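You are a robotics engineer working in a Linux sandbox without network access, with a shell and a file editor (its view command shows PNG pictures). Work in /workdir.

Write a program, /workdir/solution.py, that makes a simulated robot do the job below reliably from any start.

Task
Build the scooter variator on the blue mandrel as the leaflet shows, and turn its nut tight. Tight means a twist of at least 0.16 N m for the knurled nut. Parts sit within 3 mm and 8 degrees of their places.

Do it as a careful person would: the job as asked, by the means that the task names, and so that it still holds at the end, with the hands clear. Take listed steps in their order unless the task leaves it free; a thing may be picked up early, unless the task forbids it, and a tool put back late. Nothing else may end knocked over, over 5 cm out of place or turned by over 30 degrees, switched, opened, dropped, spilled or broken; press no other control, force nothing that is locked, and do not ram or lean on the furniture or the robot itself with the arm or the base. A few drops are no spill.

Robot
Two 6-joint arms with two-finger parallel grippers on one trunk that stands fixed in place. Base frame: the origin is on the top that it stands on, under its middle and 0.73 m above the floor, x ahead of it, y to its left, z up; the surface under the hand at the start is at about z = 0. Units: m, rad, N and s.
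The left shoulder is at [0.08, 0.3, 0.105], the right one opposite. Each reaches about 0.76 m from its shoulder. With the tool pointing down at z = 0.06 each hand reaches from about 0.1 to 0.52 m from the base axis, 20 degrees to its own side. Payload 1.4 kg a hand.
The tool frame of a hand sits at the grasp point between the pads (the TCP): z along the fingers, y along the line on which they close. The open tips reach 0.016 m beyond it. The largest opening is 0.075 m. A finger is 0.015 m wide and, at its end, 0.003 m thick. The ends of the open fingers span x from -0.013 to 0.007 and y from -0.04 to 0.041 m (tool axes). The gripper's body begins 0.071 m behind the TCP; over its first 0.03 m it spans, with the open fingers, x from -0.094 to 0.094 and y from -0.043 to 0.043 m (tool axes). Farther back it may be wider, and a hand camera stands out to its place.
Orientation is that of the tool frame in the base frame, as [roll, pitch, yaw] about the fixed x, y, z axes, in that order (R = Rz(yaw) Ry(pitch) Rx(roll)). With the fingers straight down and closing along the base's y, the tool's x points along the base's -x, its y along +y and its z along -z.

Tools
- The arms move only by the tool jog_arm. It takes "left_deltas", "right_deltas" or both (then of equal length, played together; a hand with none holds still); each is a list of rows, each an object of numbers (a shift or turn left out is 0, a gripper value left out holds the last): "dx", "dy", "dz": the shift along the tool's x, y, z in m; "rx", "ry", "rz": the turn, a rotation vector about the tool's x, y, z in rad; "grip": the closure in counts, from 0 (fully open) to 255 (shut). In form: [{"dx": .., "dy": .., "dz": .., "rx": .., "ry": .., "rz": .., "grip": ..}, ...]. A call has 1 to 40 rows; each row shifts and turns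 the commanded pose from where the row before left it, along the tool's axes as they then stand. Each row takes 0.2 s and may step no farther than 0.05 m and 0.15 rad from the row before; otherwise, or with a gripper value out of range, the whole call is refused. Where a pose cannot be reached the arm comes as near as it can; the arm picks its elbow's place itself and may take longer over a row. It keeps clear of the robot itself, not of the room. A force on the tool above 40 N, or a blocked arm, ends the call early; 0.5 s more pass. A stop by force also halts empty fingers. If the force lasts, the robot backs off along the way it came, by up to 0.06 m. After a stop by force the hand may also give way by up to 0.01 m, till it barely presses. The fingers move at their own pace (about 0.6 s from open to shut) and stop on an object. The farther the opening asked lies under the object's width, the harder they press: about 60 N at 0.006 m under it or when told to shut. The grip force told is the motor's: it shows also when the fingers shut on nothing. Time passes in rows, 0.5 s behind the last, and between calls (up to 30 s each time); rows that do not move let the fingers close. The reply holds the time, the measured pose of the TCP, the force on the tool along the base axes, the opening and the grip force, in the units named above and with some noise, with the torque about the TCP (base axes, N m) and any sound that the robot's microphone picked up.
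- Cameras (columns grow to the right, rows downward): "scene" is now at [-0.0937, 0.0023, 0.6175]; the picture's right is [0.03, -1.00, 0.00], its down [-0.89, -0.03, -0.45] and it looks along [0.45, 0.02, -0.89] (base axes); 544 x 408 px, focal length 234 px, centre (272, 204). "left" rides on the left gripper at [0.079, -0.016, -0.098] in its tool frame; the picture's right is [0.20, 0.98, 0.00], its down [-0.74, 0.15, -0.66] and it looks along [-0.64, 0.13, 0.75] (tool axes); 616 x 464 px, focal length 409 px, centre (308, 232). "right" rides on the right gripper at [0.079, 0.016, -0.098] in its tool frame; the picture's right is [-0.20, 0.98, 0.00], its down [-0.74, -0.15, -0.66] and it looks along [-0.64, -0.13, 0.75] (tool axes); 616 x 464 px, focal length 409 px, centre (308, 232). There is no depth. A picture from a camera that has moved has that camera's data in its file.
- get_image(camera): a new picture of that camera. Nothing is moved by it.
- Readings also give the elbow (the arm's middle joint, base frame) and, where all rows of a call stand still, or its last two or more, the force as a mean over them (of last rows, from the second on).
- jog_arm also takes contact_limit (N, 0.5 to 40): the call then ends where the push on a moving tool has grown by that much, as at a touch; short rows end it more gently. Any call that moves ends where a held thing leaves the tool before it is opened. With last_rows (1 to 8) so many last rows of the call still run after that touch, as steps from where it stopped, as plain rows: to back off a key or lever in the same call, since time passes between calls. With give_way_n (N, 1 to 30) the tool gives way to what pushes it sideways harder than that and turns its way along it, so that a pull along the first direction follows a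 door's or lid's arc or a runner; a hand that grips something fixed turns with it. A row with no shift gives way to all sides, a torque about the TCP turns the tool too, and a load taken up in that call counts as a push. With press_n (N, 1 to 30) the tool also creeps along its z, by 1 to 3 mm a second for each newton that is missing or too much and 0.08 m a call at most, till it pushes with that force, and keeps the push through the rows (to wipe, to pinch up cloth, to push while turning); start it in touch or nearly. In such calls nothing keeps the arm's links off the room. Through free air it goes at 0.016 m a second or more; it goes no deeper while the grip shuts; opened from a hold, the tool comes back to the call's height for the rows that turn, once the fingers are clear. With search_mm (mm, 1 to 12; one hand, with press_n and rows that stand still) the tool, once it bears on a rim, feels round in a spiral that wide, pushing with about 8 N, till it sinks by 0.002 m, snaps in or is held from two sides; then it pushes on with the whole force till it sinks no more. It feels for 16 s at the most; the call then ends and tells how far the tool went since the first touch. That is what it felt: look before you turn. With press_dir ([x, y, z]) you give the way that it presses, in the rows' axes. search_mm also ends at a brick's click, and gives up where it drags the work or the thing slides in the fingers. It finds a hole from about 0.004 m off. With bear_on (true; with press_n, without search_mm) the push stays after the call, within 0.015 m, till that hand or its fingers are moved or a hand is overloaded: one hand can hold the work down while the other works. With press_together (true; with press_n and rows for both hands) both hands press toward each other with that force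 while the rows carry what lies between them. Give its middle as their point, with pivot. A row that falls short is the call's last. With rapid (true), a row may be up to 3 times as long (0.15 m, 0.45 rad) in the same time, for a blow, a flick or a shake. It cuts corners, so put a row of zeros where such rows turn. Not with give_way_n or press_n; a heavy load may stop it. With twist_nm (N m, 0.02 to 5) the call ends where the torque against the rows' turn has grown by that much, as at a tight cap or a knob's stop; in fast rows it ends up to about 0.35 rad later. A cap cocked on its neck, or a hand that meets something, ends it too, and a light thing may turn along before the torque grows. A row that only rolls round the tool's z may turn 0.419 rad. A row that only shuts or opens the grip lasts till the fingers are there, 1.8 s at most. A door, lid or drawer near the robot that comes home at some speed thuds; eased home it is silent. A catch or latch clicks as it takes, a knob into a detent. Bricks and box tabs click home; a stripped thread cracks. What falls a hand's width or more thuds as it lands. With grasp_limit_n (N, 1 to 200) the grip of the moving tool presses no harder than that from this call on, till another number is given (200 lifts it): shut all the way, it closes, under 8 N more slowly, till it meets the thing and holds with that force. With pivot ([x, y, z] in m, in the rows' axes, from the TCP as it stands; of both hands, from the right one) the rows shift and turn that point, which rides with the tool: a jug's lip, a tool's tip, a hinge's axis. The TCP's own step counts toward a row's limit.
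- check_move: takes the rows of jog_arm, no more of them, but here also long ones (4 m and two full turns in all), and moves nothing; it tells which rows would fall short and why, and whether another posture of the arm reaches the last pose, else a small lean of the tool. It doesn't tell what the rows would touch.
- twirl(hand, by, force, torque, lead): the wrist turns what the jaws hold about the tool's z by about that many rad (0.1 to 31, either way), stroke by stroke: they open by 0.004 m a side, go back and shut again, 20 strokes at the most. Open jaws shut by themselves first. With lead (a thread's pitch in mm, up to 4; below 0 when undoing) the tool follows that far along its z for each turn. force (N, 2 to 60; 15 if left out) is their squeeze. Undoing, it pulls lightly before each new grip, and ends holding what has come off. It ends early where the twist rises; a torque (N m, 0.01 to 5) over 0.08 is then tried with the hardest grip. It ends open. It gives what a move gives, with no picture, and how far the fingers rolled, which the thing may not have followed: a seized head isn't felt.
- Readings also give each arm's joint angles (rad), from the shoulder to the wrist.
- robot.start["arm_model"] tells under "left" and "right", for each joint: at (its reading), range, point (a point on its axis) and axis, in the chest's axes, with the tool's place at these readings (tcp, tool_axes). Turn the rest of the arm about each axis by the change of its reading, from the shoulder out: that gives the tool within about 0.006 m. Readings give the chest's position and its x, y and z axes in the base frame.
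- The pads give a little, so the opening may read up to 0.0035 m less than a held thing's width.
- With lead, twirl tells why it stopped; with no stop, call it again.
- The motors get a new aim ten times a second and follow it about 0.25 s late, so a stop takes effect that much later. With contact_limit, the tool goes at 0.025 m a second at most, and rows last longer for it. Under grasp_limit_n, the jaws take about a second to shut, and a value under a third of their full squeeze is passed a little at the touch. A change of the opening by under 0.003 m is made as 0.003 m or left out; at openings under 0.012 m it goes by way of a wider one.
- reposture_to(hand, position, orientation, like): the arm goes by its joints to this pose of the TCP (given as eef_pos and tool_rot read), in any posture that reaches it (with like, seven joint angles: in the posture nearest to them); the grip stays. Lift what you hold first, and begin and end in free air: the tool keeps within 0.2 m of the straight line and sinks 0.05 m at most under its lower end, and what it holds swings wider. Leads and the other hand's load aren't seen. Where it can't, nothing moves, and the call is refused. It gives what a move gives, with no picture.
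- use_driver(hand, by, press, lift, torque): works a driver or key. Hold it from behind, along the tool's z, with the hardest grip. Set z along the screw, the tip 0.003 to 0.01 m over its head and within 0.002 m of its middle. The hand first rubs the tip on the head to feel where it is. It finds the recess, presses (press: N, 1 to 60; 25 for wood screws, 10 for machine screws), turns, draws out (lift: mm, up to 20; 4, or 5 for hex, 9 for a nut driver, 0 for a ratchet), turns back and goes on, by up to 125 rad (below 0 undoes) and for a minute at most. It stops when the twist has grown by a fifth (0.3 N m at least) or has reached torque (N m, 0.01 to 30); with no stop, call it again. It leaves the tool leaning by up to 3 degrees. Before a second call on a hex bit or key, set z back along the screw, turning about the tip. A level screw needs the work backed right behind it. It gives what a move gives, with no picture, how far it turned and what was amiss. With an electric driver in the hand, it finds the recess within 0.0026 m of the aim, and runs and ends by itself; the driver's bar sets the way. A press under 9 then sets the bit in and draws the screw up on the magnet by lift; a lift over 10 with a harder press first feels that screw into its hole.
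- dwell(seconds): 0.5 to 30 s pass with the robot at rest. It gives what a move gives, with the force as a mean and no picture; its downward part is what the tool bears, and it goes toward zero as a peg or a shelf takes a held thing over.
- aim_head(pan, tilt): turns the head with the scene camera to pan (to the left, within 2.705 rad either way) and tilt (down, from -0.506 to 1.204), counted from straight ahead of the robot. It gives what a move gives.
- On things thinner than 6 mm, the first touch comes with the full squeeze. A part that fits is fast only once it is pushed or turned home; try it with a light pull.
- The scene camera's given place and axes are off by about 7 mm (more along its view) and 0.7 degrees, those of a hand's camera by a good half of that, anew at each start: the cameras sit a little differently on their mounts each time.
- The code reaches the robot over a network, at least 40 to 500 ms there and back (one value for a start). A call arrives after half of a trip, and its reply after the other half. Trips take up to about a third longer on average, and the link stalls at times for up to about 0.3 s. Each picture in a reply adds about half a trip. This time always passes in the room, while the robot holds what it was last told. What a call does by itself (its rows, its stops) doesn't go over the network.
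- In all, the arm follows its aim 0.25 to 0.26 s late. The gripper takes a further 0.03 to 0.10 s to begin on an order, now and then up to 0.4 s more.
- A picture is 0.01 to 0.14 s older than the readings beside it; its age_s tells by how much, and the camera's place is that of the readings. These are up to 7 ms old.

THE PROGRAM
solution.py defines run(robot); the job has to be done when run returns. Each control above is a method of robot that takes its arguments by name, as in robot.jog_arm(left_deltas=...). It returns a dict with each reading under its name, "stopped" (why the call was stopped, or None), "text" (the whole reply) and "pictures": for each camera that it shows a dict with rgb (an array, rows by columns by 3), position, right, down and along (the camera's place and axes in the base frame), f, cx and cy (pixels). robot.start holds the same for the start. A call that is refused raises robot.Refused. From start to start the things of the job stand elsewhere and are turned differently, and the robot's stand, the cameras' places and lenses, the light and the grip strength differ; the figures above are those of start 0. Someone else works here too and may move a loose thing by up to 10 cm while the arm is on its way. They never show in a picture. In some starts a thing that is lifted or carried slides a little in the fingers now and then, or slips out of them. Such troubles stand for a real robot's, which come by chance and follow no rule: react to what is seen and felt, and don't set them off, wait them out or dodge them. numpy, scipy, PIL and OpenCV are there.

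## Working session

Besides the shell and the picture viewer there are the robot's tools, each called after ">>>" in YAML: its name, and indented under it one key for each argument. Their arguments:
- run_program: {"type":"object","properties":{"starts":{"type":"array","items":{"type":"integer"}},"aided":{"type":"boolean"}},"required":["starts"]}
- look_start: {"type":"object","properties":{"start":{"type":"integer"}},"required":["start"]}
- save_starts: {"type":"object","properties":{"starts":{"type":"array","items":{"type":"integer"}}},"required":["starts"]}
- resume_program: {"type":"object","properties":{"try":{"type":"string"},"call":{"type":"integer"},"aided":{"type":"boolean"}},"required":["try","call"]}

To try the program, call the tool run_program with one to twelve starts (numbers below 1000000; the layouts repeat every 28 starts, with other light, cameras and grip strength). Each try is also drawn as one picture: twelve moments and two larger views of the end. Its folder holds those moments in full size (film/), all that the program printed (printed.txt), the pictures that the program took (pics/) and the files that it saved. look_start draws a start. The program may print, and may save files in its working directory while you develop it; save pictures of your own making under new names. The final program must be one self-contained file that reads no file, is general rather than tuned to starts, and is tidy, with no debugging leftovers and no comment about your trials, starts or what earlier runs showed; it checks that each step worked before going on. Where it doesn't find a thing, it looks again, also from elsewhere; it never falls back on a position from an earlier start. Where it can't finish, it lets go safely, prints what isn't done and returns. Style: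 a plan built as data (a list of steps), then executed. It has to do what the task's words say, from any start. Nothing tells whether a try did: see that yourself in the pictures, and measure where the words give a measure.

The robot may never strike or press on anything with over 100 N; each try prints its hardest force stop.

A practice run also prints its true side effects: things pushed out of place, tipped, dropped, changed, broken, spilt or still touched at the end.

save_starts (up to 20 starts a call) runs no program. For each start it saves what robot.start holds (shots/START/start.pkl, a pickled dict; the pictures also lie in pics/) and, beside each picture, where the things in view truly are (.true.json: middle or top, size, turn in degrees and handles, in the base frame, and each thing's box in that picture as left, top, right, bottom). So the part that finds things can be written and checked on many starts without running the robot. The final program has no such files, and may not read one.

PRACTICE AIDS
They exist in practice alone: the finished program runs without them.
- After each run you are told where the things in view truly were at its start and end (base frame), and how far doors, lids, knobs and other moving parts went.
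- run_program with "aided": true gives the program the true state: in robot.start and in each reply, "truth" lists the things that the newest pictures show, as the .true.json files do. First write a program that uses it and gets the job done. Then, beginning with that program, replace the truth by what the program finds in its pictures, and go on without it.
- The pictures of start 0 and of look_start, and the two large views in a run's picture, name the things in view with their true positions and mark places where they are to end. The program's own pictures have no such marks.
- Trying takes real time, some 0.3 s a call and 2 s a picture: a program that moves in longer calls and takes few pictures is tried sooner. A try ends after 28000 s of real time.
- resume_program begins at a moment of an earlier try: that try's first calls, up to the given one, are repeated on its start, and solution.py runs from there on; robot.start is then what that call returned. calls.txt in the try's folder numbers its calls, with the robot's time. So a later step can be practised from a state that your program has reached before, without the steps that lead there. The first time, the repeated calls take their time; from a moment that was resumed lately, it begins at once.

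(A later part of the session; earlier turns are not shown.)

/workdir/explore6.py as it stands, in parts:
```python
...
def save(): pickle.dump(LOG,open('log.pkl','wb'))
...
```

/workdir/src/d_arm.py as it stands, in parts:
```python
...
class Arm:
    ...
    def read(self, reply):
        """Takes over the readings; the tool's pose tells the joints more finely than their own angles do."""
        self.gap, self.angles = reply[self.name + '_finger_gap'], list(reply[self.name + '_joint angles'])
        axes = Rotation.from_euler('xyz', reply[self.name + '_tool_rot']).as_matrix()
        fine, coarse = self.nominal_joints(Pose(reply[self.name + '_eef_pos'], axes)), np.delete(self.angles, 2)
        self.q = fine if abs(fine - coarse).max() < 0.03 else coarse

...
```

View /workdir/v/m.png

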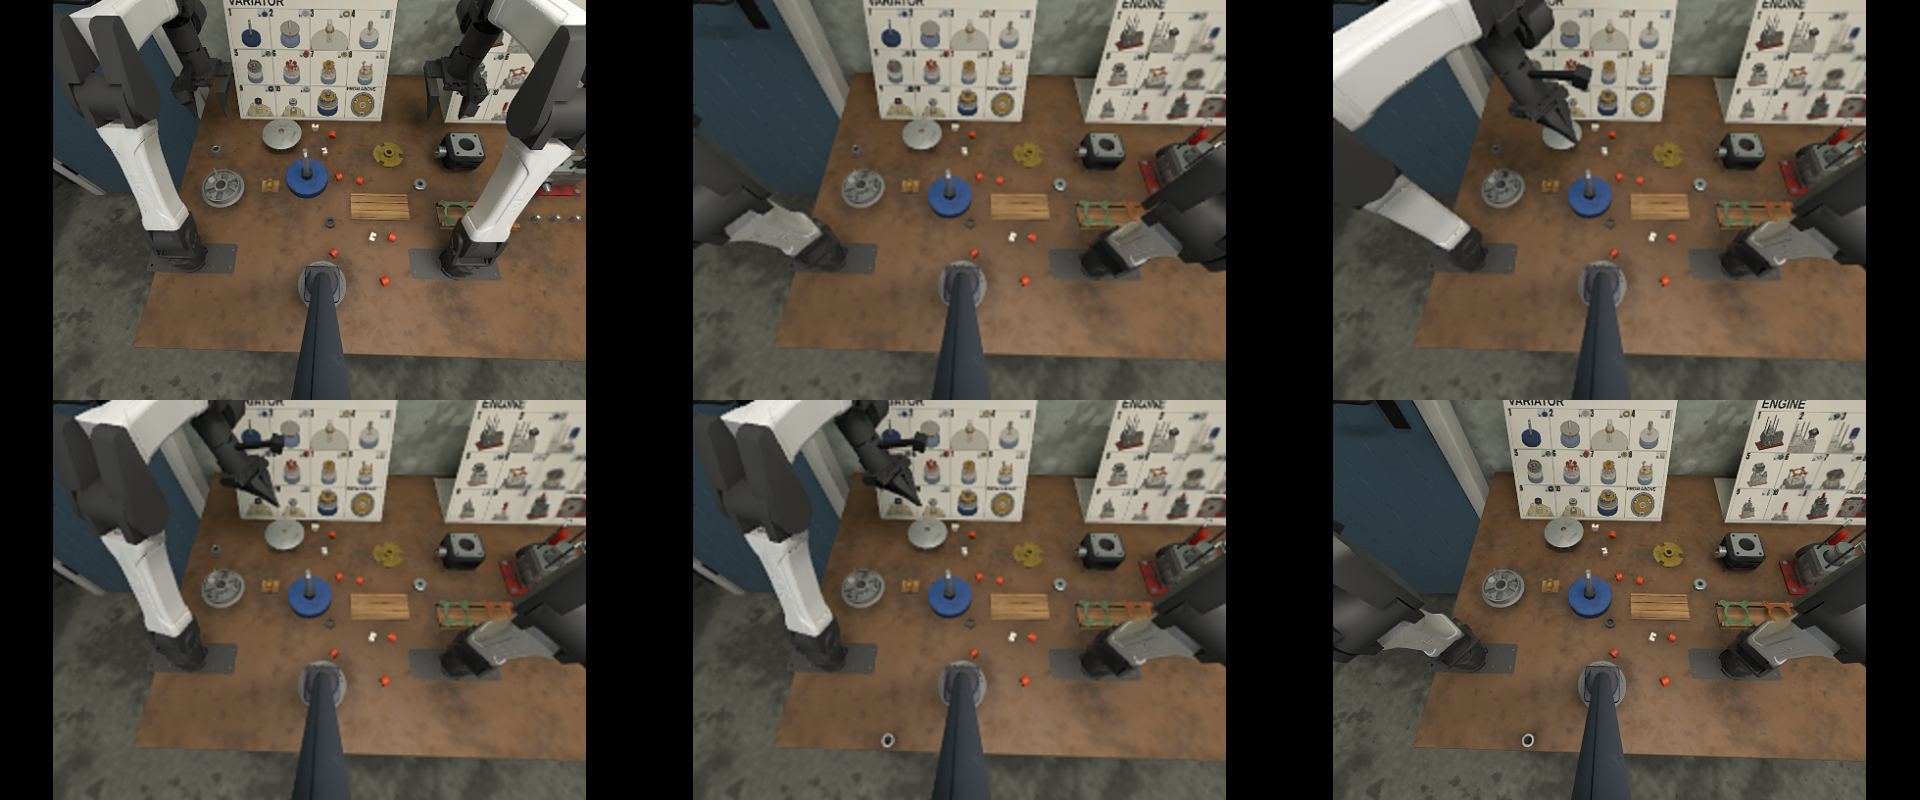

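```bash
cd /workdir && wc -l src/* && cat src/z_plan* src/k_job*
```

```text
   146 src/a_geom.py
   151 src/b_shape.py
   150 src/c_kinds.py
   399 src/d_arm.py
   136 src/e_view.py
   123 src/f_calib.py
   102 src/g_fit.py
   199 src/h_bench.py
    20 src/head.py
    94 src/i_survey.py
   122 src/j_plan.py
   321 src/k_job.py
   258 src/l_handle.py
   321 src/m_build.py
    49 src/z_plan.py
  2591 total
# ---------------------------------------------------------------- the plan

Step = namedtuple('Step', 'name action arguments')
ATTEMPTS = 8

PLAN = [
    Step('find the parts', Builder.survey, ()),
    Step('make room round the mandrel', Builder.make_room, ()),
    Step('put on the fixed pulley', Builder.put_on, (FIXED_PULLEY,)),
    Step('put on the shim', Builder.put_on, (SHIM,)),
    Step('put on the boss', Builder.put_on, (BOSS,)),
    Step('make room round the stack', Builder.make_room, ()),
    Step('put on the sliding pulley', Builder.put_on, (SLIDING_PULLEY,)),
    *(Step(f'put in roller {number} of 6', Builder.put_on, (ROLLER, number)) for number in range(1, 7)),
    Step('check the rollers', Builder.inspect, (ROLLER,)),
    Step('put on the ramp plate', Builder.put_on, (RAMP_PLATE,)),
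    Step('true up the ramp plate', Builder.true_up_ramp, ()),
    *(Step(f'put on slide {number} of 3', Builder.put_on, (SLIDE, number)) for number in range(1, 4)),
    Step('put on the spacer', Builder.put_on, (SPACER,)),
    Step('start the nut', Builder.start_nut, ()),
    Step('turn the nut tight', Builder.tighten, ()),
]


def carry_out(builder, step):
    """Tries a step, and again after each trouble; tells whether it got done."""
    for attempt in range(ATTEMPTS):
        try:
            if attempt:
                builder.recover()
            step.action(builder, *step.arguments)
            return True
        except (Trouble, ValueError, builder.robot.Refused) as trouble:
            print(f'{step.name}: {trouble}.')
            note('TROUBLE', trouble)  #DEV
    return False


def run(robot):
    builder, outcome = Builder(robot), 'The variator is built and its nut is tight.'
    for number, step in enumerate(PLAN):
        builder = checkpoint(builder, number)  #DEV
        if builder is None: return  #DEV
        if number < builder.first: continue  #DEV
        if not carry_out(builder, step):
            outcome = 'Not done: ' + '; '.join(rest.name for rest in PLAN[number:]) + '.'
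            break
    builder.clear_hands()
    print(outcome)
# ---------------------------------------------------------------- knowing where things are

SEATS = {FIXED_PULLEY: 0.0333, SHIM: 0.0543, BOSS: 0.0583, SLIDING_PULLEY: 0.0543, RAMP_PLATE: 0.0873, SPACER: 0.1053,
         NUT: 0.1153}
ROLLER_SEAT, SLIDE_SEAT = Pose([0.028, 0.0075, 0.023], SIDEWAYS), Pose([0.036, 0, 0.0325])
FINE = (5, 4, 3, 2, 2, 1.5)
STACK_SEEN = 0.22


def lost(part, what):
    """Marks a part as one that has to be found again, and gives the trouble to raise."""
    part.lost, part.fitted = True, False
    return Trouble(f'the {part.kind.name} {what}')


def alike(kind, poses):
    """All the poses that look like these."""
    both = Pose.stack(poses)[:, None] @ kind.likenesses
    return Pose(both.p.reshape(-1, 3), both.R.reshape(-1, 3, 3))


def nearest_alike(kind, poses, pose):
    """The pose that looks like one of these and differs least from the given one."""
    options = alike(kind, poses)
    best = options[np.argmin(30 * norm(options.p - pose.p) - (options.R * pose.R).sum((1, 2)))]
    return best if kind.period else best @ spin(log(best.R.T @ pose.R)[2])


class Watcher:
    """Keeps track of the loose parts, the held part and the stack on the mandrel, by the hands' cameras."""

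    def __init__(self, robot):
        self.robot, self.bench = robot, Bench()
        self.arms = self.left, self.right = Arm(robot, 'left'), Arm(robot, 'right')
        self.mandrel = self.surveyed = self.middle = self.grid = None
        self.chance = np.random.default_rng(0)

    def survey(self):
        """Calibrates the arms, finds all the parts and maps the rest of the bench."""
        self.bench, self.mandrel = Bench(), None
        guess = mandrel_side([self.robot.start['pictures']['scene']])
        for arm in self.arms:
            arm.rise()
            arm.grip(WIDEST)
            find_fingers(arm, [self.robot.start['pictures'][arm.name], arm.picture()])
            arm.grip(0)
            arm.park(unknown_bench(guess or 0.0))
        if cached(self): return  #DEV
        self.middle = mandrel_side([self.robot.start['pictures']['scene'],
                                    self.robot.get_image(camera='scene')['pictures']['scene']]) or 0.2
        self.grid = Grid((-0.05, self.middle - 0.45), (0.72, 0.85), 2 * MM)
        views, self.bench.clutter = [], unknown_bench(self.middle)
        for arm in self.arms:
            own = self.tour(arm, survey_stops(arm, self.middle, self.bench.clutter))
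            arm.bench_tint = bench_tint(own, self.middle) if own else None
            for view in own:
                view.bench_tint = arm.bench_tint
            views += own
        dump('survey', (self.arms, views, self.middle))  #DEV
        matches = matched_features(views)
        calibrate(self.arms, views, matches)
        self.bench.take_stock(views, self.grid)
        calibrate(self.arms, views, np.r_[matches, self.bench.matched_parts(views)])
        self.bench.update(views, self.grid)
        views += self.look_for_missing()
        self.bench.add_rack(views, self.grid)
        self.bench.map_clutter(views, Grid((-0.1, self.middle - 0.55), (0.8, 1.05), 6 * MM),
                               leaflets(feature_points(views, matches), self.middle))
        self.bench.clutter = np.r_[self.bench.clutter, beyond_survey(self.middle)]
        dump('cache', (self.arms, self.bench, self.middle))  #DEV
        self.begin_stack()
        self.find_stack()

    def begin_stack(self):
        self.mandrel, = self.bench.all(MANDREL)
        self.mandrel.pose = self.surveyed = Pose(self.mandrel.pose.p * [1, 1, 0])
        self.mandrel.fitted = True

    def stack(self):
        return [part for part in self.bench.parts if part.fitted]

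    def riders(self):
        """The parts that move with the mandrel: those of the stack, and any that are caught on it."""
        return [part for part in self.bench.parts if part.fitted or part.aloft]

    def stack_shape(self):
        return Group([(part.kind.shape, self.mandrel.pose.inv() @ part.pose) for part in self.stack()])

    def move_stack(self, pose, *along):
        move = pose @ self.mandrel.pose.inv()
        for part in {*self.riders(), *along}:
            part.pose = move @ part.pose

    def seats(self, kind):
        """The places on the stack that are still free for this kind."""
        if kind in SEATS:
            outward = bearing(self.surveyed.p - self.left.base)
            yaws = {FIXED_PULLEY: (0, 12 * DEG), SLIDING_PULLEY: (outward, outward + np.pi),
                    RAMP_PLATE: [pulley.pose.yaw for pulley in self.bench.all(SLIDING_PULLEY)]}.get(kind, (0,))
            return [self.mandrel.pose @ Pose(SEATS[kind] * UP, rot_z(yaw - self.mandrel.pose.yaw)) for yaw in yaws]
        pulley, = self.bench.all(SLIDING_PULLEY)
        seats = ([pulley.pose @ spin(angle * DEG) @ ROLLER_SEAT for angle in range(30, 360, 60)] if kind is ROLLER else
                 [pulley.pose @ spin(angle * DEG) @ SLIDE_SEAT for angle in range(0, 360, 120)])
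        return [seat for seat in seats
                if all(norm(seat(kind.shape.middle) - part.middle) > 10 * MM for part in self.bench.all(kind, True))]

    def caught(self, kind):
        """The parts of this kind that are caught above a free seat, each with that seat."""
        return [(part, seat) for part in self.bench.all(kind) for seat in self.seats(kind)
                if part.aloft and not part.lost and norm((seat(kind.shape.middle) - part.middle)[:2]) < 10 * MM]

    def above(self, pose, height):
        return pose.shifted(height * self.mandrel.pose.R[:, 2])

    # ------------------------------------------------ close looks

    def see_part(self, part, view, turns=None):
        """Corrects a loose part's pose from a close picture."""
        kind, shape, screens = part.kind, part.kind.shape, self.bench.screens(part)
        level = part.pose if part.aloft else kind.settled(part.pose).raised(part.support())
        if turns is None:
            round_on_top = kind is FIXED_PULLEY or not kind.period and abs(level.R[2, 2]) > 0.5
            turns = np.array([0] if round_on_top else [0, -1, 1]) * min(12 * DEG, 3 * MM / shape.radius)
        free = freedom((3, 3, 2), (0.5, 0.5, 10 * (len(turns) > 1)))
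        for reach, rises in ((7 * MM, (0, -4, 4)), (16 * MM, (0, -4, 4, -8, 8))):
            poses = [level.turned(turn, part.middle).raised(rise * MM) for rise in rises for turn in turns]
            found = locate(shape, poses, [view], reach, free, screens, count=6)
            if found.score > 0.48:
                break
        show('part', view, part, found, screens)  #DEV
        if found.score * fade(colour_share(kind, found.pose, [view]), -0.5, 0.2) < 0.35:
            raise lost(part, 'is not in its place')
        part.pose, part.lost = found.pose, False

    def see_fins(self, part):
        """Finds how the fixed pulley is turned; its fins show only from the side."""
        stop = close_view(self.left, part.middle, (60, 54, 48), 0, self.bench.obstacles())
        for view in self.tour(self.left, [stop], False):
            self.see_part(part, view, np.arange(-12, 12, 1.5) * DEG)

    def see_hold(self, arm, view, first=False):
        """Corrects the pose of the held part in the hand, where the picture shows enough of it."""
        part, shape, screens = arm.held, arm.held.kind.shape, self.bench.screens(arm.held)
        part.pose = guess = view.tool @ arm.in_hand
        if len(visible_edges(shape, guess, view, screens)[0]) < 0.72 * len(visible_edges(shape, guess, view, ())[0]):
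            return
        swings = part.kind.period or abs(arm.in_hand.R[1, 2]) < 0.7
        free = freedom((1.5, 0.3, 1.5), (1.5, 5 * bool(swings), 1.5), view.tool.R)
        found = fit(shape, guess, [view], free, screens, FINE)
        if first or found.score < 0.8 * part.score:
            poses = [nudge_about(guess, np.r_[0, 0, 0, view.tool.R[:, 1] * turn * DEG], view.tool(TIPS))
                     for turn in ((0, -5, 5, -10, 10, -16, 16, -24, 24) if swings else (0,))]
            other = locate(shape, poses, [view], 7 * MM, free, screens, view.tool.R.T[::2], reaches=FINE)
            found = other if other.score > max(1.1 * found.score, 0.85 * part.score) else found
        show('hold', view, part, found, screens, guess)  #DEV
        if found.score > 0.3:
            part.pose, part.score, arm.in_hand = found.pose, found.score, view.tool.inv() @ found.pose

    def see_stack(self, view, before=None):
        """Moves the mandrel and all that is on it to where this picture has them; a part may be before them."""
        base, group, turning = self.mandrel.pose, self.stack_shape(), bool(self.bench.all(SLIDING_PULLEY, True))
        screens, guess = [(before.kind.shape, before.pose)] if before else [], self.surveyed @ spin(base.yaw)
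        free, fits = freedom((2, 2, 1.5), (0.6, 0.6, 3 * turning)), []
        for reach, turns in ((5 * MM, (-3, 0, 3)), (15 * MM, range(-12, 13, 3))):
            poses = [(base @ spin(turn * DEG)).raised(rise * MM) for turn in (turns if turning else (0,))
                     for rise in (0, -2.5, 2.5)]
            fits += [locate(group, poses, [view], reach, free, screens, axes, guess=guess)
                     for axes in (LEVEL, view.camera.R.T[:2])[:1 + (view.camera.R[2, 2] > -0.5)]]
            found = max(fits, key=lambda one: one.score)
            if found.score > 0.38:
                break
        show('stack', view, group, found, screens, guess)  #DEV
        if found.score < STACK_SEEN:
            raise Trouble('the mandrel is not seen')
        moved = (found.pose(group.middle) - guess(group.middle)) * [1, 1, 0]
        self.surveyed = self.surveyed.shifted(moved * (0.3 if norm(moved) < 5 * MM else 1))
        self.move_stack(found.pose, *[before] * (before is not None and before is not view.arm.held))
        if self.bench.all(RAMP_PLATE, True):
            self.see_play(view)

    def see_play(self, view):
        """Finds how the ramp plate and the sliding pulley are turned, within the play that they have to one another."""
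        (ramp,), (pulley,) = self.bench.all(RAMP_PLATE), self.bench.all(SLIDING_PULLEY)
        plain, play = (0.45, 1.5 * DEG) if self.bench.all(SLIDE, True) else (0.3, 8 * DEG)
        for part in (pulley, ramp):
            found = fit(part.kind.shape, part.pose, [view], freedom((0.2, 0.2, 0.3), (0, 0, 3), part.pose.R),
                        self.bench.screens(part), (6, 4, 3, 2, 2, 1.5))
            note('  yaw', part.kind.name, round(found.score, 2), (found.pose - part.pose)[5:] / DEG)  #DEV
            if found.score > plain:
                part.pose = part.pose @ spin(log(part.pose.R.T @ found.pose.R)[2])
        askew = wrap(pulley.pose.yaw - ramp.pose.yaw, RAMP_PLATE.period)
        pulley.pose = pulley.pose @ spin(np.clip(askew, -play, play) - askew)

    def see_seated(self, part, view):
        """Makes sure that the part sits where it was put, and counts it to the stack."""
        kind = part.kind
        if not kind.large:
            part.pose = nearest_alike(kind, self.seats(kind), part.pose)
        part.fitted = kind.large
        self.see_stack(view, None if kind.large else part)
        screens = self.bench.screens(part)
        found = fit(kind.shape, part.pose, [view], freedom((1, 1, 2), (2, 2, 3)), screens, (6, 4, 3, 2, 2, 1.5))
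        show('seated', view, part, found, screens)  #DEV
        if found.score < 0.3 or norm(found.pose(kind.shape.middle) - part.middle) > 2.5 * MM:
            raise lost(part, 'is not seen in its seat')
        part.fitted, part.lost, part.aloft = True, False, False

    def see_nut(self, view):
        """How high over its seat the nut is on the shaft."""
        nut, = self.bench.all(NUT)
        nut.fitted, nut.lost = False, True
        self.see_stack(view, nut)
        seat, screens = self.seats(NUT)[0], self.bench.screens(nut)
        found = locate(NUT.shape, [self.above(seat, height * MM) for height in range(-2, 18, 2)], [view], 0.6 * MM,
                       freedom((0.3, 0.3, 3), (1, 1, 0)), screens)
        show('nut', view, nut, found, screens, seat)  #DEV
        if found.score < 0.3:
            raise lost(nut, 'is not on the shaft')
        nut.pose, nut.fitted, nut.lost = found.pose, True, False
        return (found.pose.p - seat.p)[2]

    # ------------------------------------------------ looking again

    def tour(self, arm, stops, park=True):
        """Pictures from those of the stops that the arm gets to."""
        views, stops, obstacles = [], [q for q in stops if q is not None], self.bench.obstacles(arm.held)
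        while stops:
            try:
                arm.travel(stops.pop(int(np.argmin([abs(q - arm.q).max() for q in stops]))), obstacles)
                views.append(arm.look())
            except Trouble as trouble:
                print(f'A view is left out: {trouble}.')
        if park:
            arm.park(obstacles)
        return views

    def look_round(self, place):
        """Pictures of the bench round a place, by the hand that is nearer to it."""
        arm = self.right if place[1] < -0.1 and self.right.bench_tint is not None else self.left
        if arm is self.right:
            self.left.park(self.bench.obstacles())
        stops = [steep_view(arm, np.r_[place[:2] + shift, 0], roll, self.bench.obstacles(), 0.3)
                 for shift, roll in zip(ring(0.05, 3, bearing(place - arm.base)), (0, -100, 100))]
        self.bench.update(self.tour(arm, stops, arm is self.right), self.grid)

    def look_for_missing(self):
        """Looks all over the bench, from ever new sides, till no part is missing; gives the pictures."""
        views = []
        for shift in ring(0.035, 3):
            if self.bench.missing():
                self.left.park(self.bench.obstacles())
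                for arm in self.arms:
                    if arm.bench_tint is not None:
                        views += self.tour(arm, bench_stops(arm, self.middle, self.bench.obstacles(), shift))
                self.bench.update(views, self.grid)
        if self.bench.missing():
            raise Trouble('not found: ' + ', '.join(kind.name for kind in self.bench.missing()))
        return views

    def search_stack(self, view):
        """Tells whether the picture shows the stack anywhere near its place, turned in any way, and moves it there."""
        group, level = self.stack_shape(), self.surveyed @ spin(self.mandrel.pose.yaw)
        places = [level.shifted([*xy, 0]) for xy in itertools.product(np.linspace(-0.1, 0.1, 9), repeat=2)]
        rough = locate(group, places, [view], 14 * MM, freedom((8, 8, 1), (0, 0, 0))).pose
        turns = range(-60, 60, 3) if self.bench.all(SLIDING_PULLEY, True) else (0,)
        found = locate(group, [rough @ spin(turn * DEG) for turn in turns], [view], 3 * MM,
                       freedom((2, 2, 1.5), (0.6, 0.6, 3 * (len(turns) > 1))))
        show('search', view, group, found, (), self.mandrel.pose)  #DEV
        if found.score < STACK_SEEN:
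            return False
        self.move_stack(found.pose)
        self.surveyed = Pose(found.pose(group.middle) * [1, 1, 0])
        return True

    def find_stack(self):
        """Finds the stack from high above, also if it has been moved."""
        for shift, roll in zip([(0, 0), *ring(0.06, 3)], (0, 100, -100, 0)):
            stop = steep_view(self.left, self.surveyed.p + [*shift, 0], roll, self.bench.obstacles(), 0.42)
            if any(self.search_stack(view) for view in self.tour(self.left, [stop], False)):
                return
        print('The mandrel is not seen from above.')

    def stack_views(self):
        """Close pictures of the stack from three sides, which are made to agree on where it is."""
        self.find_stack()
        stops = [close_view(self.left, self.mandrel.pose(0.09 * UP), tilts, side + self.chance.uniform(-25, 25),
                            self.bench.obstacles())
                 for tilts, side in (((35, 45, 25), -70), ((10, 20, 30), 0), ((35, 45, 25), 70))]
        sights = []
        for view in self.tour(self.left, stops, False):
            try:
                self.see_stack(view)
                sights.append((view, self.mandrel.pose))
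            except Trouble as trouble:
                print(f'A view is left out: {trouble}.')
        for view, pose in sights:
            view.place(self.mandrel.pose @ pose.inv() @ view.tool)
        return [view for view, _ in sights]

    def find_on_stack(self, part, views):
        """Tells whether a lost part lies in a seat, or is caught above one."""
        kind, screens = part.kind, self.bench.screens(part)
        taken = [seat for other, seat in self.caught(kind) if other is not part]
        seats = [seat @ spin(turn) for seat in self.seats(kind) if all(norm(seat.p - other.p) > MM for other in taken)
                 for turn in (np.arange(0, kind.period, 4 * DEG) if kind.large else (0,))]
        found = locate(kind.shape, seats, views, 0.6 * MM, freedom((1, 1, 2), (3, 3, 3)), screens, count=5)
        heights = np.arange(2.5 * MM, (SHAFT_TOP - SEATS[kind] if kind in SEATS else 16 * MM) + MM, 2.5 * MM)
        leans, reach, turn = ((0, -25, 25, -50, 50), 5 * MM, 10) if kind is ROLLER else ((0,), 0.6 * MM, 3)
        poses = [self.above(seat @ kind.centred(rot_x(lean * DEG)).shifted(kind.shape.middle), height)
                 for seat in seats for lean in leans for height in heights]
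        aloft = locate(kind.shape, poses, views, reach, freedom((1, 1, 2), (turn,) * 3), screens, count=5)
        found = aloft if aloft.score > 1.2 * found.score else found
        show('again', views[0], part, found, screens)  #DEV
        if found.score * fade(colour_share(kind, found.pose, views), -0.1, 0.35) < 0.35:
            return False
        seat = nearest_alike(kind, seats, found.pose)
        off, askew = found.pose(kind.shape.middle) - seat(kind.shape.middle), norm((found.pose - seat)[3:])
        part.fitted = kind is NUT or max(norm(off[:2]), off[2]) < 2.8 * MM and askew < 8 * DEG
        part.pose = seat if part.fitted and kind not in SEATS else found.pose
        part.aloft, part.staged, part.lost = not part.fitted, True, False
        return True
```

```bash
cd /workdir && python - <<'E'
from PIL import Image, ImageDraw
import glob,re,json
fs=[f for f in sorted(glob.glob('runs/031_start224/pics/*_left.png')) if int(re.findall(r'(\d+)_left',f)[0])>=478]
print(len(fs))
for nm,sel in (('m',fs[:20]),('m2',fs[20:40])):
    w,h=385,290
    M=Image.new('RGB',(w*5,h*4))
    for i,f in enumerate(sel):
        im=Image.open(f).resize((w,h)); ImageDraw.Draw(im).text((4,4),f.split('/')[-1],fill=(255,255,0))
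        M.paste(im,((i%5)*w,(i//5)*h))
    M.save(f'v/{nm}.png')
print(open(fs[0].replace('.png','.json')).read())
E
cat src/l_handle.py
```

```text
43
{"position": [0.2063, 0.026, 0.357], "right": [-0.9067, 0.4172, -0.0624], "down": [0.3881, 0.8831, 0.2636], "along": [0.1651, 0.2149, -0.9626], "f": 409.3, "cx": 308.0, "cy": 232.0, "age_s": 0.089}
# ---------------------------------------------------------------- handling things

class Handler(Watcher):
    """Picks parts up, puts them down, and moves them about till the left arm can take them to the mandrel."""

    def __init__(self, robot):
        super().__init__(robot)
        self.needed = []

    def travel(self, arm, tool, stay_above=False):
        arm.travel(arm.joints(tool), self.bench.obstacles(arm.held), stay_above)

    def pick(self, arm, part, plan):
        """Looks at the part from just outside its grip, takes it and lifts it."""
        kind, tool, on_part = part.kind, plan.pick.tool, plan.grip.tool
        part.pose, outside, arm.width = tool @ on_part.inv(), entry(tool, kind), plan.grip.width
        arm.mishaps.append(tool)
        arm.grip(arm.width + OPENING)
        self.travel(arm, tool.shifted(outside))
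        for attempt in range(4):
            arm.settle(tool.shifted(outside), side=outside, anew=attempt == 0)
            view = arm.look()
            if part.aloft:
                self.see_stack(view, part)
            self.see_part(part, view)
            tool = part.pose @ on_part
            error = tool.shifted(outside) - arm.pose()
            if norm(error[:2]) < 2.5 * MM and norm(error[3:]) < 3 * DEG:
                break
        if norm(tool.p - plan.pick.tool.p) > 6 * MM and not is_roomy(arm, tool, arm.width, self.bench.obstacles(part)):
            raise Trouble(f'the {kind.name} has been moved')
        if kind is FIXED_PULLEY:
            tool = tool @ Pose([2 * MM, 0, 0])
        arm.way_out = [tool.shifted(outside)]
        arm.go_straight(tool, 8 * MM)
        note('at grip', (tool - arm.pose()) * 1e3)  #DEV
        arm.settle(tool, (1.5 * MM, 1.5 * MM), tries=6, side=outside, learn=0.1, slack=0.35 * MM)
        note('at grip', (tool - arm.pose()) * 1e3)  #DEV
        if norm((tool(TIPS) - arm.pose()(TIPS)) * [1, 1, 0.7]) > 4.5 * MM:
            raise Trouble(f'something is in the way at the {kind.name}')
        arm.grip(0)
        meant, got, middle = on_part.inv(), arm.pose().inv() @ part.pose, kind.shape.middle
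        twist = np.r_[got(middle) - meant(middle), (got - meant)[3:]] * [1, 0, 1, 0, 1, 0]
        arm.held, arm.in_hand, part.score = part, nudge_about(meant, twist, meant(middle)), 0.0
        note('gap', round(arm.gap * 1e3, 1), arm.width * 1e3)  #DEV
        if not arm.is_holding():
            arm.held, arm.width = None, arm.gap
            raise lost(part, 'was missed')
        lift = max(35 * MM, SHAFT_TOP + 8 * MM - part.pose.p[2]) if part.aloft else 35 * MM
        arm.way_out, part.aloft = [arm.pose().raised(lift)], False
        arm.retreat(arm.way_out[0], 7 * MM, learn=0.2)
        arm.way_out, arm.mishaps = [], arm.mishaps[:-1]
        self.see_hold(arm, arm.look(), first=True)

    def place_for_held(self, arm, *goals):
        """How to put the held part down at the first of these goals that allows it."""
        obstacles = self.bench.obstacles(arm.held)
        for goal in goals:
            place = plan_place(arm, arm.hold(), goal, obstacles)
            if place.tool:
                return place
        raise Trouble(f'the {arm.held.kind.name} is held askew')

    def let_go(self, arm, lift, back=()):
        """Opens the fingers and takes them away, first through these joint readings; the part is yet to be seen."""
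        part = arm.held
        arm.grip(arm.width + (OPENING if back else LET_GO))
        part.lost, arm.held = True, None
        if back:
            arm.follow(back)
        tool = arm.pose().shifted(entry(arm.pose(), part.kind) * (part.kind is FIXED_PULLEY))
        arm.way_out = [tool, *arm.way_out[-1:]]
        if part.kind is FIXED_PULLEY:
            arm.go_straight(tool, 7 * MM)
        arm.retreat(tool.raised(lift))
        arm.way_out = []

    def put_down(self, arm, *goals):
        part, place = arm.held, self.place_for_held(arm, *goals)
        self.travel(arm, place.tool.raised(goals[0].lift))
        arm.settle(place.tool.raised(goals[0].lift), (3 * MM, 3 * MM), tries=1)
        self.see_hold(arm, arm.look())
        place = self.place_for_held(arm, narrowed(goals[0], place.part), *goals)
        arm.go_straight(place.tool.raised(place.spare + 8 * MM), 8 * MM, learn=0.2)
        arm.go_straight(place.tool.raised(place.spare), 4 * MM)
        note('put down', (arm.pose() - place.tool) * 1e3)  #DEV
        part.pose, part.staged = part.kind.settled(arm.pose() @ arm.in_hand), True
        self.let_go(arm, goals[0].lift)
        self.see_part(part, arm.look())

    def lay_aside(self, arm):
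        """Puts the held part down on a free place, in the best attitude that its hold allows."""
        goals = [list(self.staging_goals(arm.held.kind, spot)) for spot in self.free_spots(arm.held, arm)]
        if not goals:
            raise Trouble(f'there is no room for the {arm.held.kind.name}')
        self.put_down(arm, *itertools.chain(*zip(*goals)))

    # ------------------------------------------------ moving parts to better places

    def free_spots(self, part, arm):
        """Roomy places on the bench that this arm and the left one reach well, away from those that must stay free."""
        ground = self.bench.ground
        room = cKDTree(self.bench.obstacles(part)[:, :2]).query(ground)[0] - part.kind.shape.radius
        far = np.array([norm(ground - one.base[:2]) for one in (self.left, arm)])
        cost = (1.5 * fade(room, 0.1, 0.02) + 3 * fade(room, 0.03, 0.012) + 9 * (room < 0.012)
                + np.minimum((abs(far - 0.3) / 0.15).max(0) ** 2, 4) + 9 * (norm(ground - part.middle[:2]) < 0.03)
                + sum(9 * (norm(ground - place[:2]) < 0.14) for place in self.needed))
        for _ in range(5):
            if cost.min() < 9:
                spot = ground[cost.argmin()]
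                cost = cost + 9 * (norm(ground - spot) < 0.05)
                yield spot

    def staging_goals(self, kind, spot, grip=None):
        """Ways to lay the part there: ready for this grip, as it is fitted, so that it tips so, or any way that is left."""
        outward = bearing(spot - self.left.base[:2])
        yaws = [rot_z(outward + (turn + half) * DEG) for turn in (0, -20, 20, -40, 40) for half in (0, 180)]
        tilts = [exp([*axis, 0]) for axis in ring(14 * DEG, 4)]
        upright = [yaw @ kind.usual[0] for yaw in yaws]
        ready = [R for R in upright if grip and picks(self.left, kind, kind.resting(R, spot), grip)[0].min() < 0.4]
        for attitudes in (ready or upright, upright, [yaw @ tilt @ kind.usual[0] for yaw in yaws for tilt in tilts],
                          [yaw @ R for yaw in yaws for R in kind.usual[1:] + kind.rare if R is not OVERTURNED]):
            if attitudes:
                yield Goal(alike(kind, [kind.resting(R, spot) for R in attitudes]), 36 * MM)

    def staging_plan(self, part, grip):
        obstacles = self.bench.obstacles(part)
        arms = [arm for arm in self.arms if arm.bench_tint is not None and can_pick(arm, part.kind, part.pose, obstacles)]
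        for level in range(4):
            options = []
            for arm in arms:
                for spot in self.free_spots(part, arm):
                    goal = next(itertools.islice(self.staging_goals(part.kind, spot, grip), level, None), None)
                    plan = goal and plan_move(arm, part.kind, part.pose, goal, obstacles)
                    if plan:
                        options.append((plan.cost + 0.3 * (arm is self.right), arm, plan, goal))
                        break
            if options:
                return min(options, key=lambda option: option[0])[1:]
        return None

    def stage(self, part, grip=None):
        """Moves a part to where the left arm can take it well, with this grip; tells whether there was a way to."""
        found = part.kind is not FIXED_PULLEY and self.staging_plan(part, grip)
        if not found:
            return False
        arm, plan, goal = found
        note('stage', part.kind.name, arm.name, part.kind.grips.index(plan.grip), round(plan.cost, 2), plan.place.spare, part.pose.p * 1e3, plan.place.tool.p * 1e3)  #DEV
        if arm is self.right:
            self.left.park(self.bench.obstacles())
        self.pick(arm, part, plan)
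        self.put_down(arm, narrowed(goal, plan.place.part), goal)
        if arm is self.right:
            arm.park(self.bench.obstacles())
        return True

    def make_room(self):
        """Moves away, while the stack is still low, the small parts that it would shut in later."""
        loose = [part for part in self.bench.parts if part.kind in KIT and not part.fitted]
        foot = self.surveyed.p
        later = np.r_[self.bench.obstacles(*loose), column(foot, foot + 0.07 * UP, 0.055),
                      column(foot, foot + 0.105 * UP, 0.046)]
        for part in loose:
            if part.kind in (ROLLER, RAMP_PLATE, SLIDE, SPACER, NUT) and not part.staged and norm(part.middle - foot) < 0.22:
                if not any(can_pick(arm, part.kind, part.pose, later, 1.2) for arm in self.arms):
                    self.stage(part)

    def hindrance(self, part, goal):
        """The loose part that is most in the way of taking this one to its goal."""
        loose = [other for other in self.bench.parts if other.kind in KIT and not other.fitted and other is not part]
        plan = plan_move(self.left, part.kind, part.pose, goal, self.bench.obstacles(part, *loose))
        if not plan or not loose:
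            return None
        q = self.left.joints(plan.pick.tool.shifted(entry(plan.pick.tool, part.kind) / 2))
        self.needed = [plan.pick.tool([-0.03, 0, -0.06])]
        gap = plan.grip.width + OPENING
        return min(loose, key=lambda other: self.left.clearance(q, gap, other.pose(other.kind.shape.skin)))

    def prepare(self, kind, goal):
        """A loose part of this kind and the plan that takes it to the goal; parts are moved about till there is one."""
        for attempt in range(5):
            parts = [part for part, _ in self.caught(kind)[:1]] or self.bench.all(kind, False)
            parts.sort(key=lambda part: (not part.staged, norm(part.middle - self.left.base)))
            best = plainest_place(self.left, kind, goal, nearby(self.bench.obstacles(*parts), goal.poses.p[0]))
            for part in parts:
                patient = attempt < 2 and part.is_usual() and (not part.staged or kind is SLIDE)
                limit = max(1.35, best.cost + 0.45) if patient else 3.0
                plan = plan_move(self.left, kind, part.pose, goal, self.bench.obstacles(part), limit)
                if plan:
                    self.needed = []
                    return part, plan
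            if not any(self.stage(part, best.grip) for part in parts):
                for part in parts:
                    part.staged = True
                    if not plan_move(self.left, kind, part.pose, goal, self.bench.obstacles(part)):
                        other = self.hindrance(part, goal)
                        if other and self.stage(other):
                            break
        raise lost(parts[0], 'cannot be taken to its place')

    # ------------------------------------------------ after a trouble

    def withdraw(self, arm):
        """Takes the hand out of whatever it is in, and finds out whether it still holds its part."""
        arm.read(self.robot.dwell(seconds=1))
        if arm.held and arm.gap > 8 * MM and not arm.way_out:
            arm.width = arm.gap + MM
        if arm.held and not arm.is_holding():
            arm.held.pose, arm.held.lost = arm.pose() @ arm.in_hand, True
            arm.held = None
        if arm.way_out and not arm.held:
            arm.grip(min(arm.gap, arm.width) + LET_GO)
        while arm.way_out:
            arm.retreat(arm.way_out.pop(0), 8 * MM)

    def shut_empty(self, arm):
        """Shuts the empty hand; if the fingers meet something, they let it go and rise first."""
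        arm.grip(0)
        if arm.gap > 3 * MM:
            arm.grip(arm.gap + LET_GO)
            arm.retreat(arm.pose().raised(35 * MM))
            arm.grip(0)

    def recover(self):
        """Frees the hands and looks again at the place of the trouble, till all parts are known once more."""
        places = [arm.pose().p for arm in self.arms if arm.pose().p[2] < 0.2]
        for arm in self.arms:
            self.withdraw(arm)
            if arm.held and arm.held.kind is not FIXED_PULLEY:
                self.lay_aside(arm)
        if not self.mandrel or self.left.held:
            return
        self.right.park(self.bench.obstacles())
        self.shut_empty(self.left)
        gone = [part for part in self.bench.parts if part.lost or part.aloft]
        for part in gone:
            part.lost, part.fitted = True, False
        places = [part.middle for part in gone] or places
        if any(norm((place - self.surveyed.p)[:2]) < 0.08 for place in places):
            views = self.stack_views()
            places = [part.middle for part in gone if not (views and self.find_on_stack(part, views))]
        self.bench.parts = [part for part in self.bench.parts if not part.lost]
        try:
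            for place in places:
                self.look_round(place)
            self.look_for_missing()
        finally:
            self.bench.parts += [part for part in gone if part.lost and part.kind in self.bench.missing()]

    def clear_hands(self):
        """Puts down whatever is held and takes the hands away."""
        for arm in self.arms:
            for action in (self.withdraw, lambda one: one.held and self.lay_aside(one),
                           lambda one: one.park(self.bench.obstacles(one.held))):
                try:
                    action(arm)
                except (Trouble, ValueError, self.robot.Refused) as trouble:
                    print(f'While clearing the hands: {trouble}.')
```

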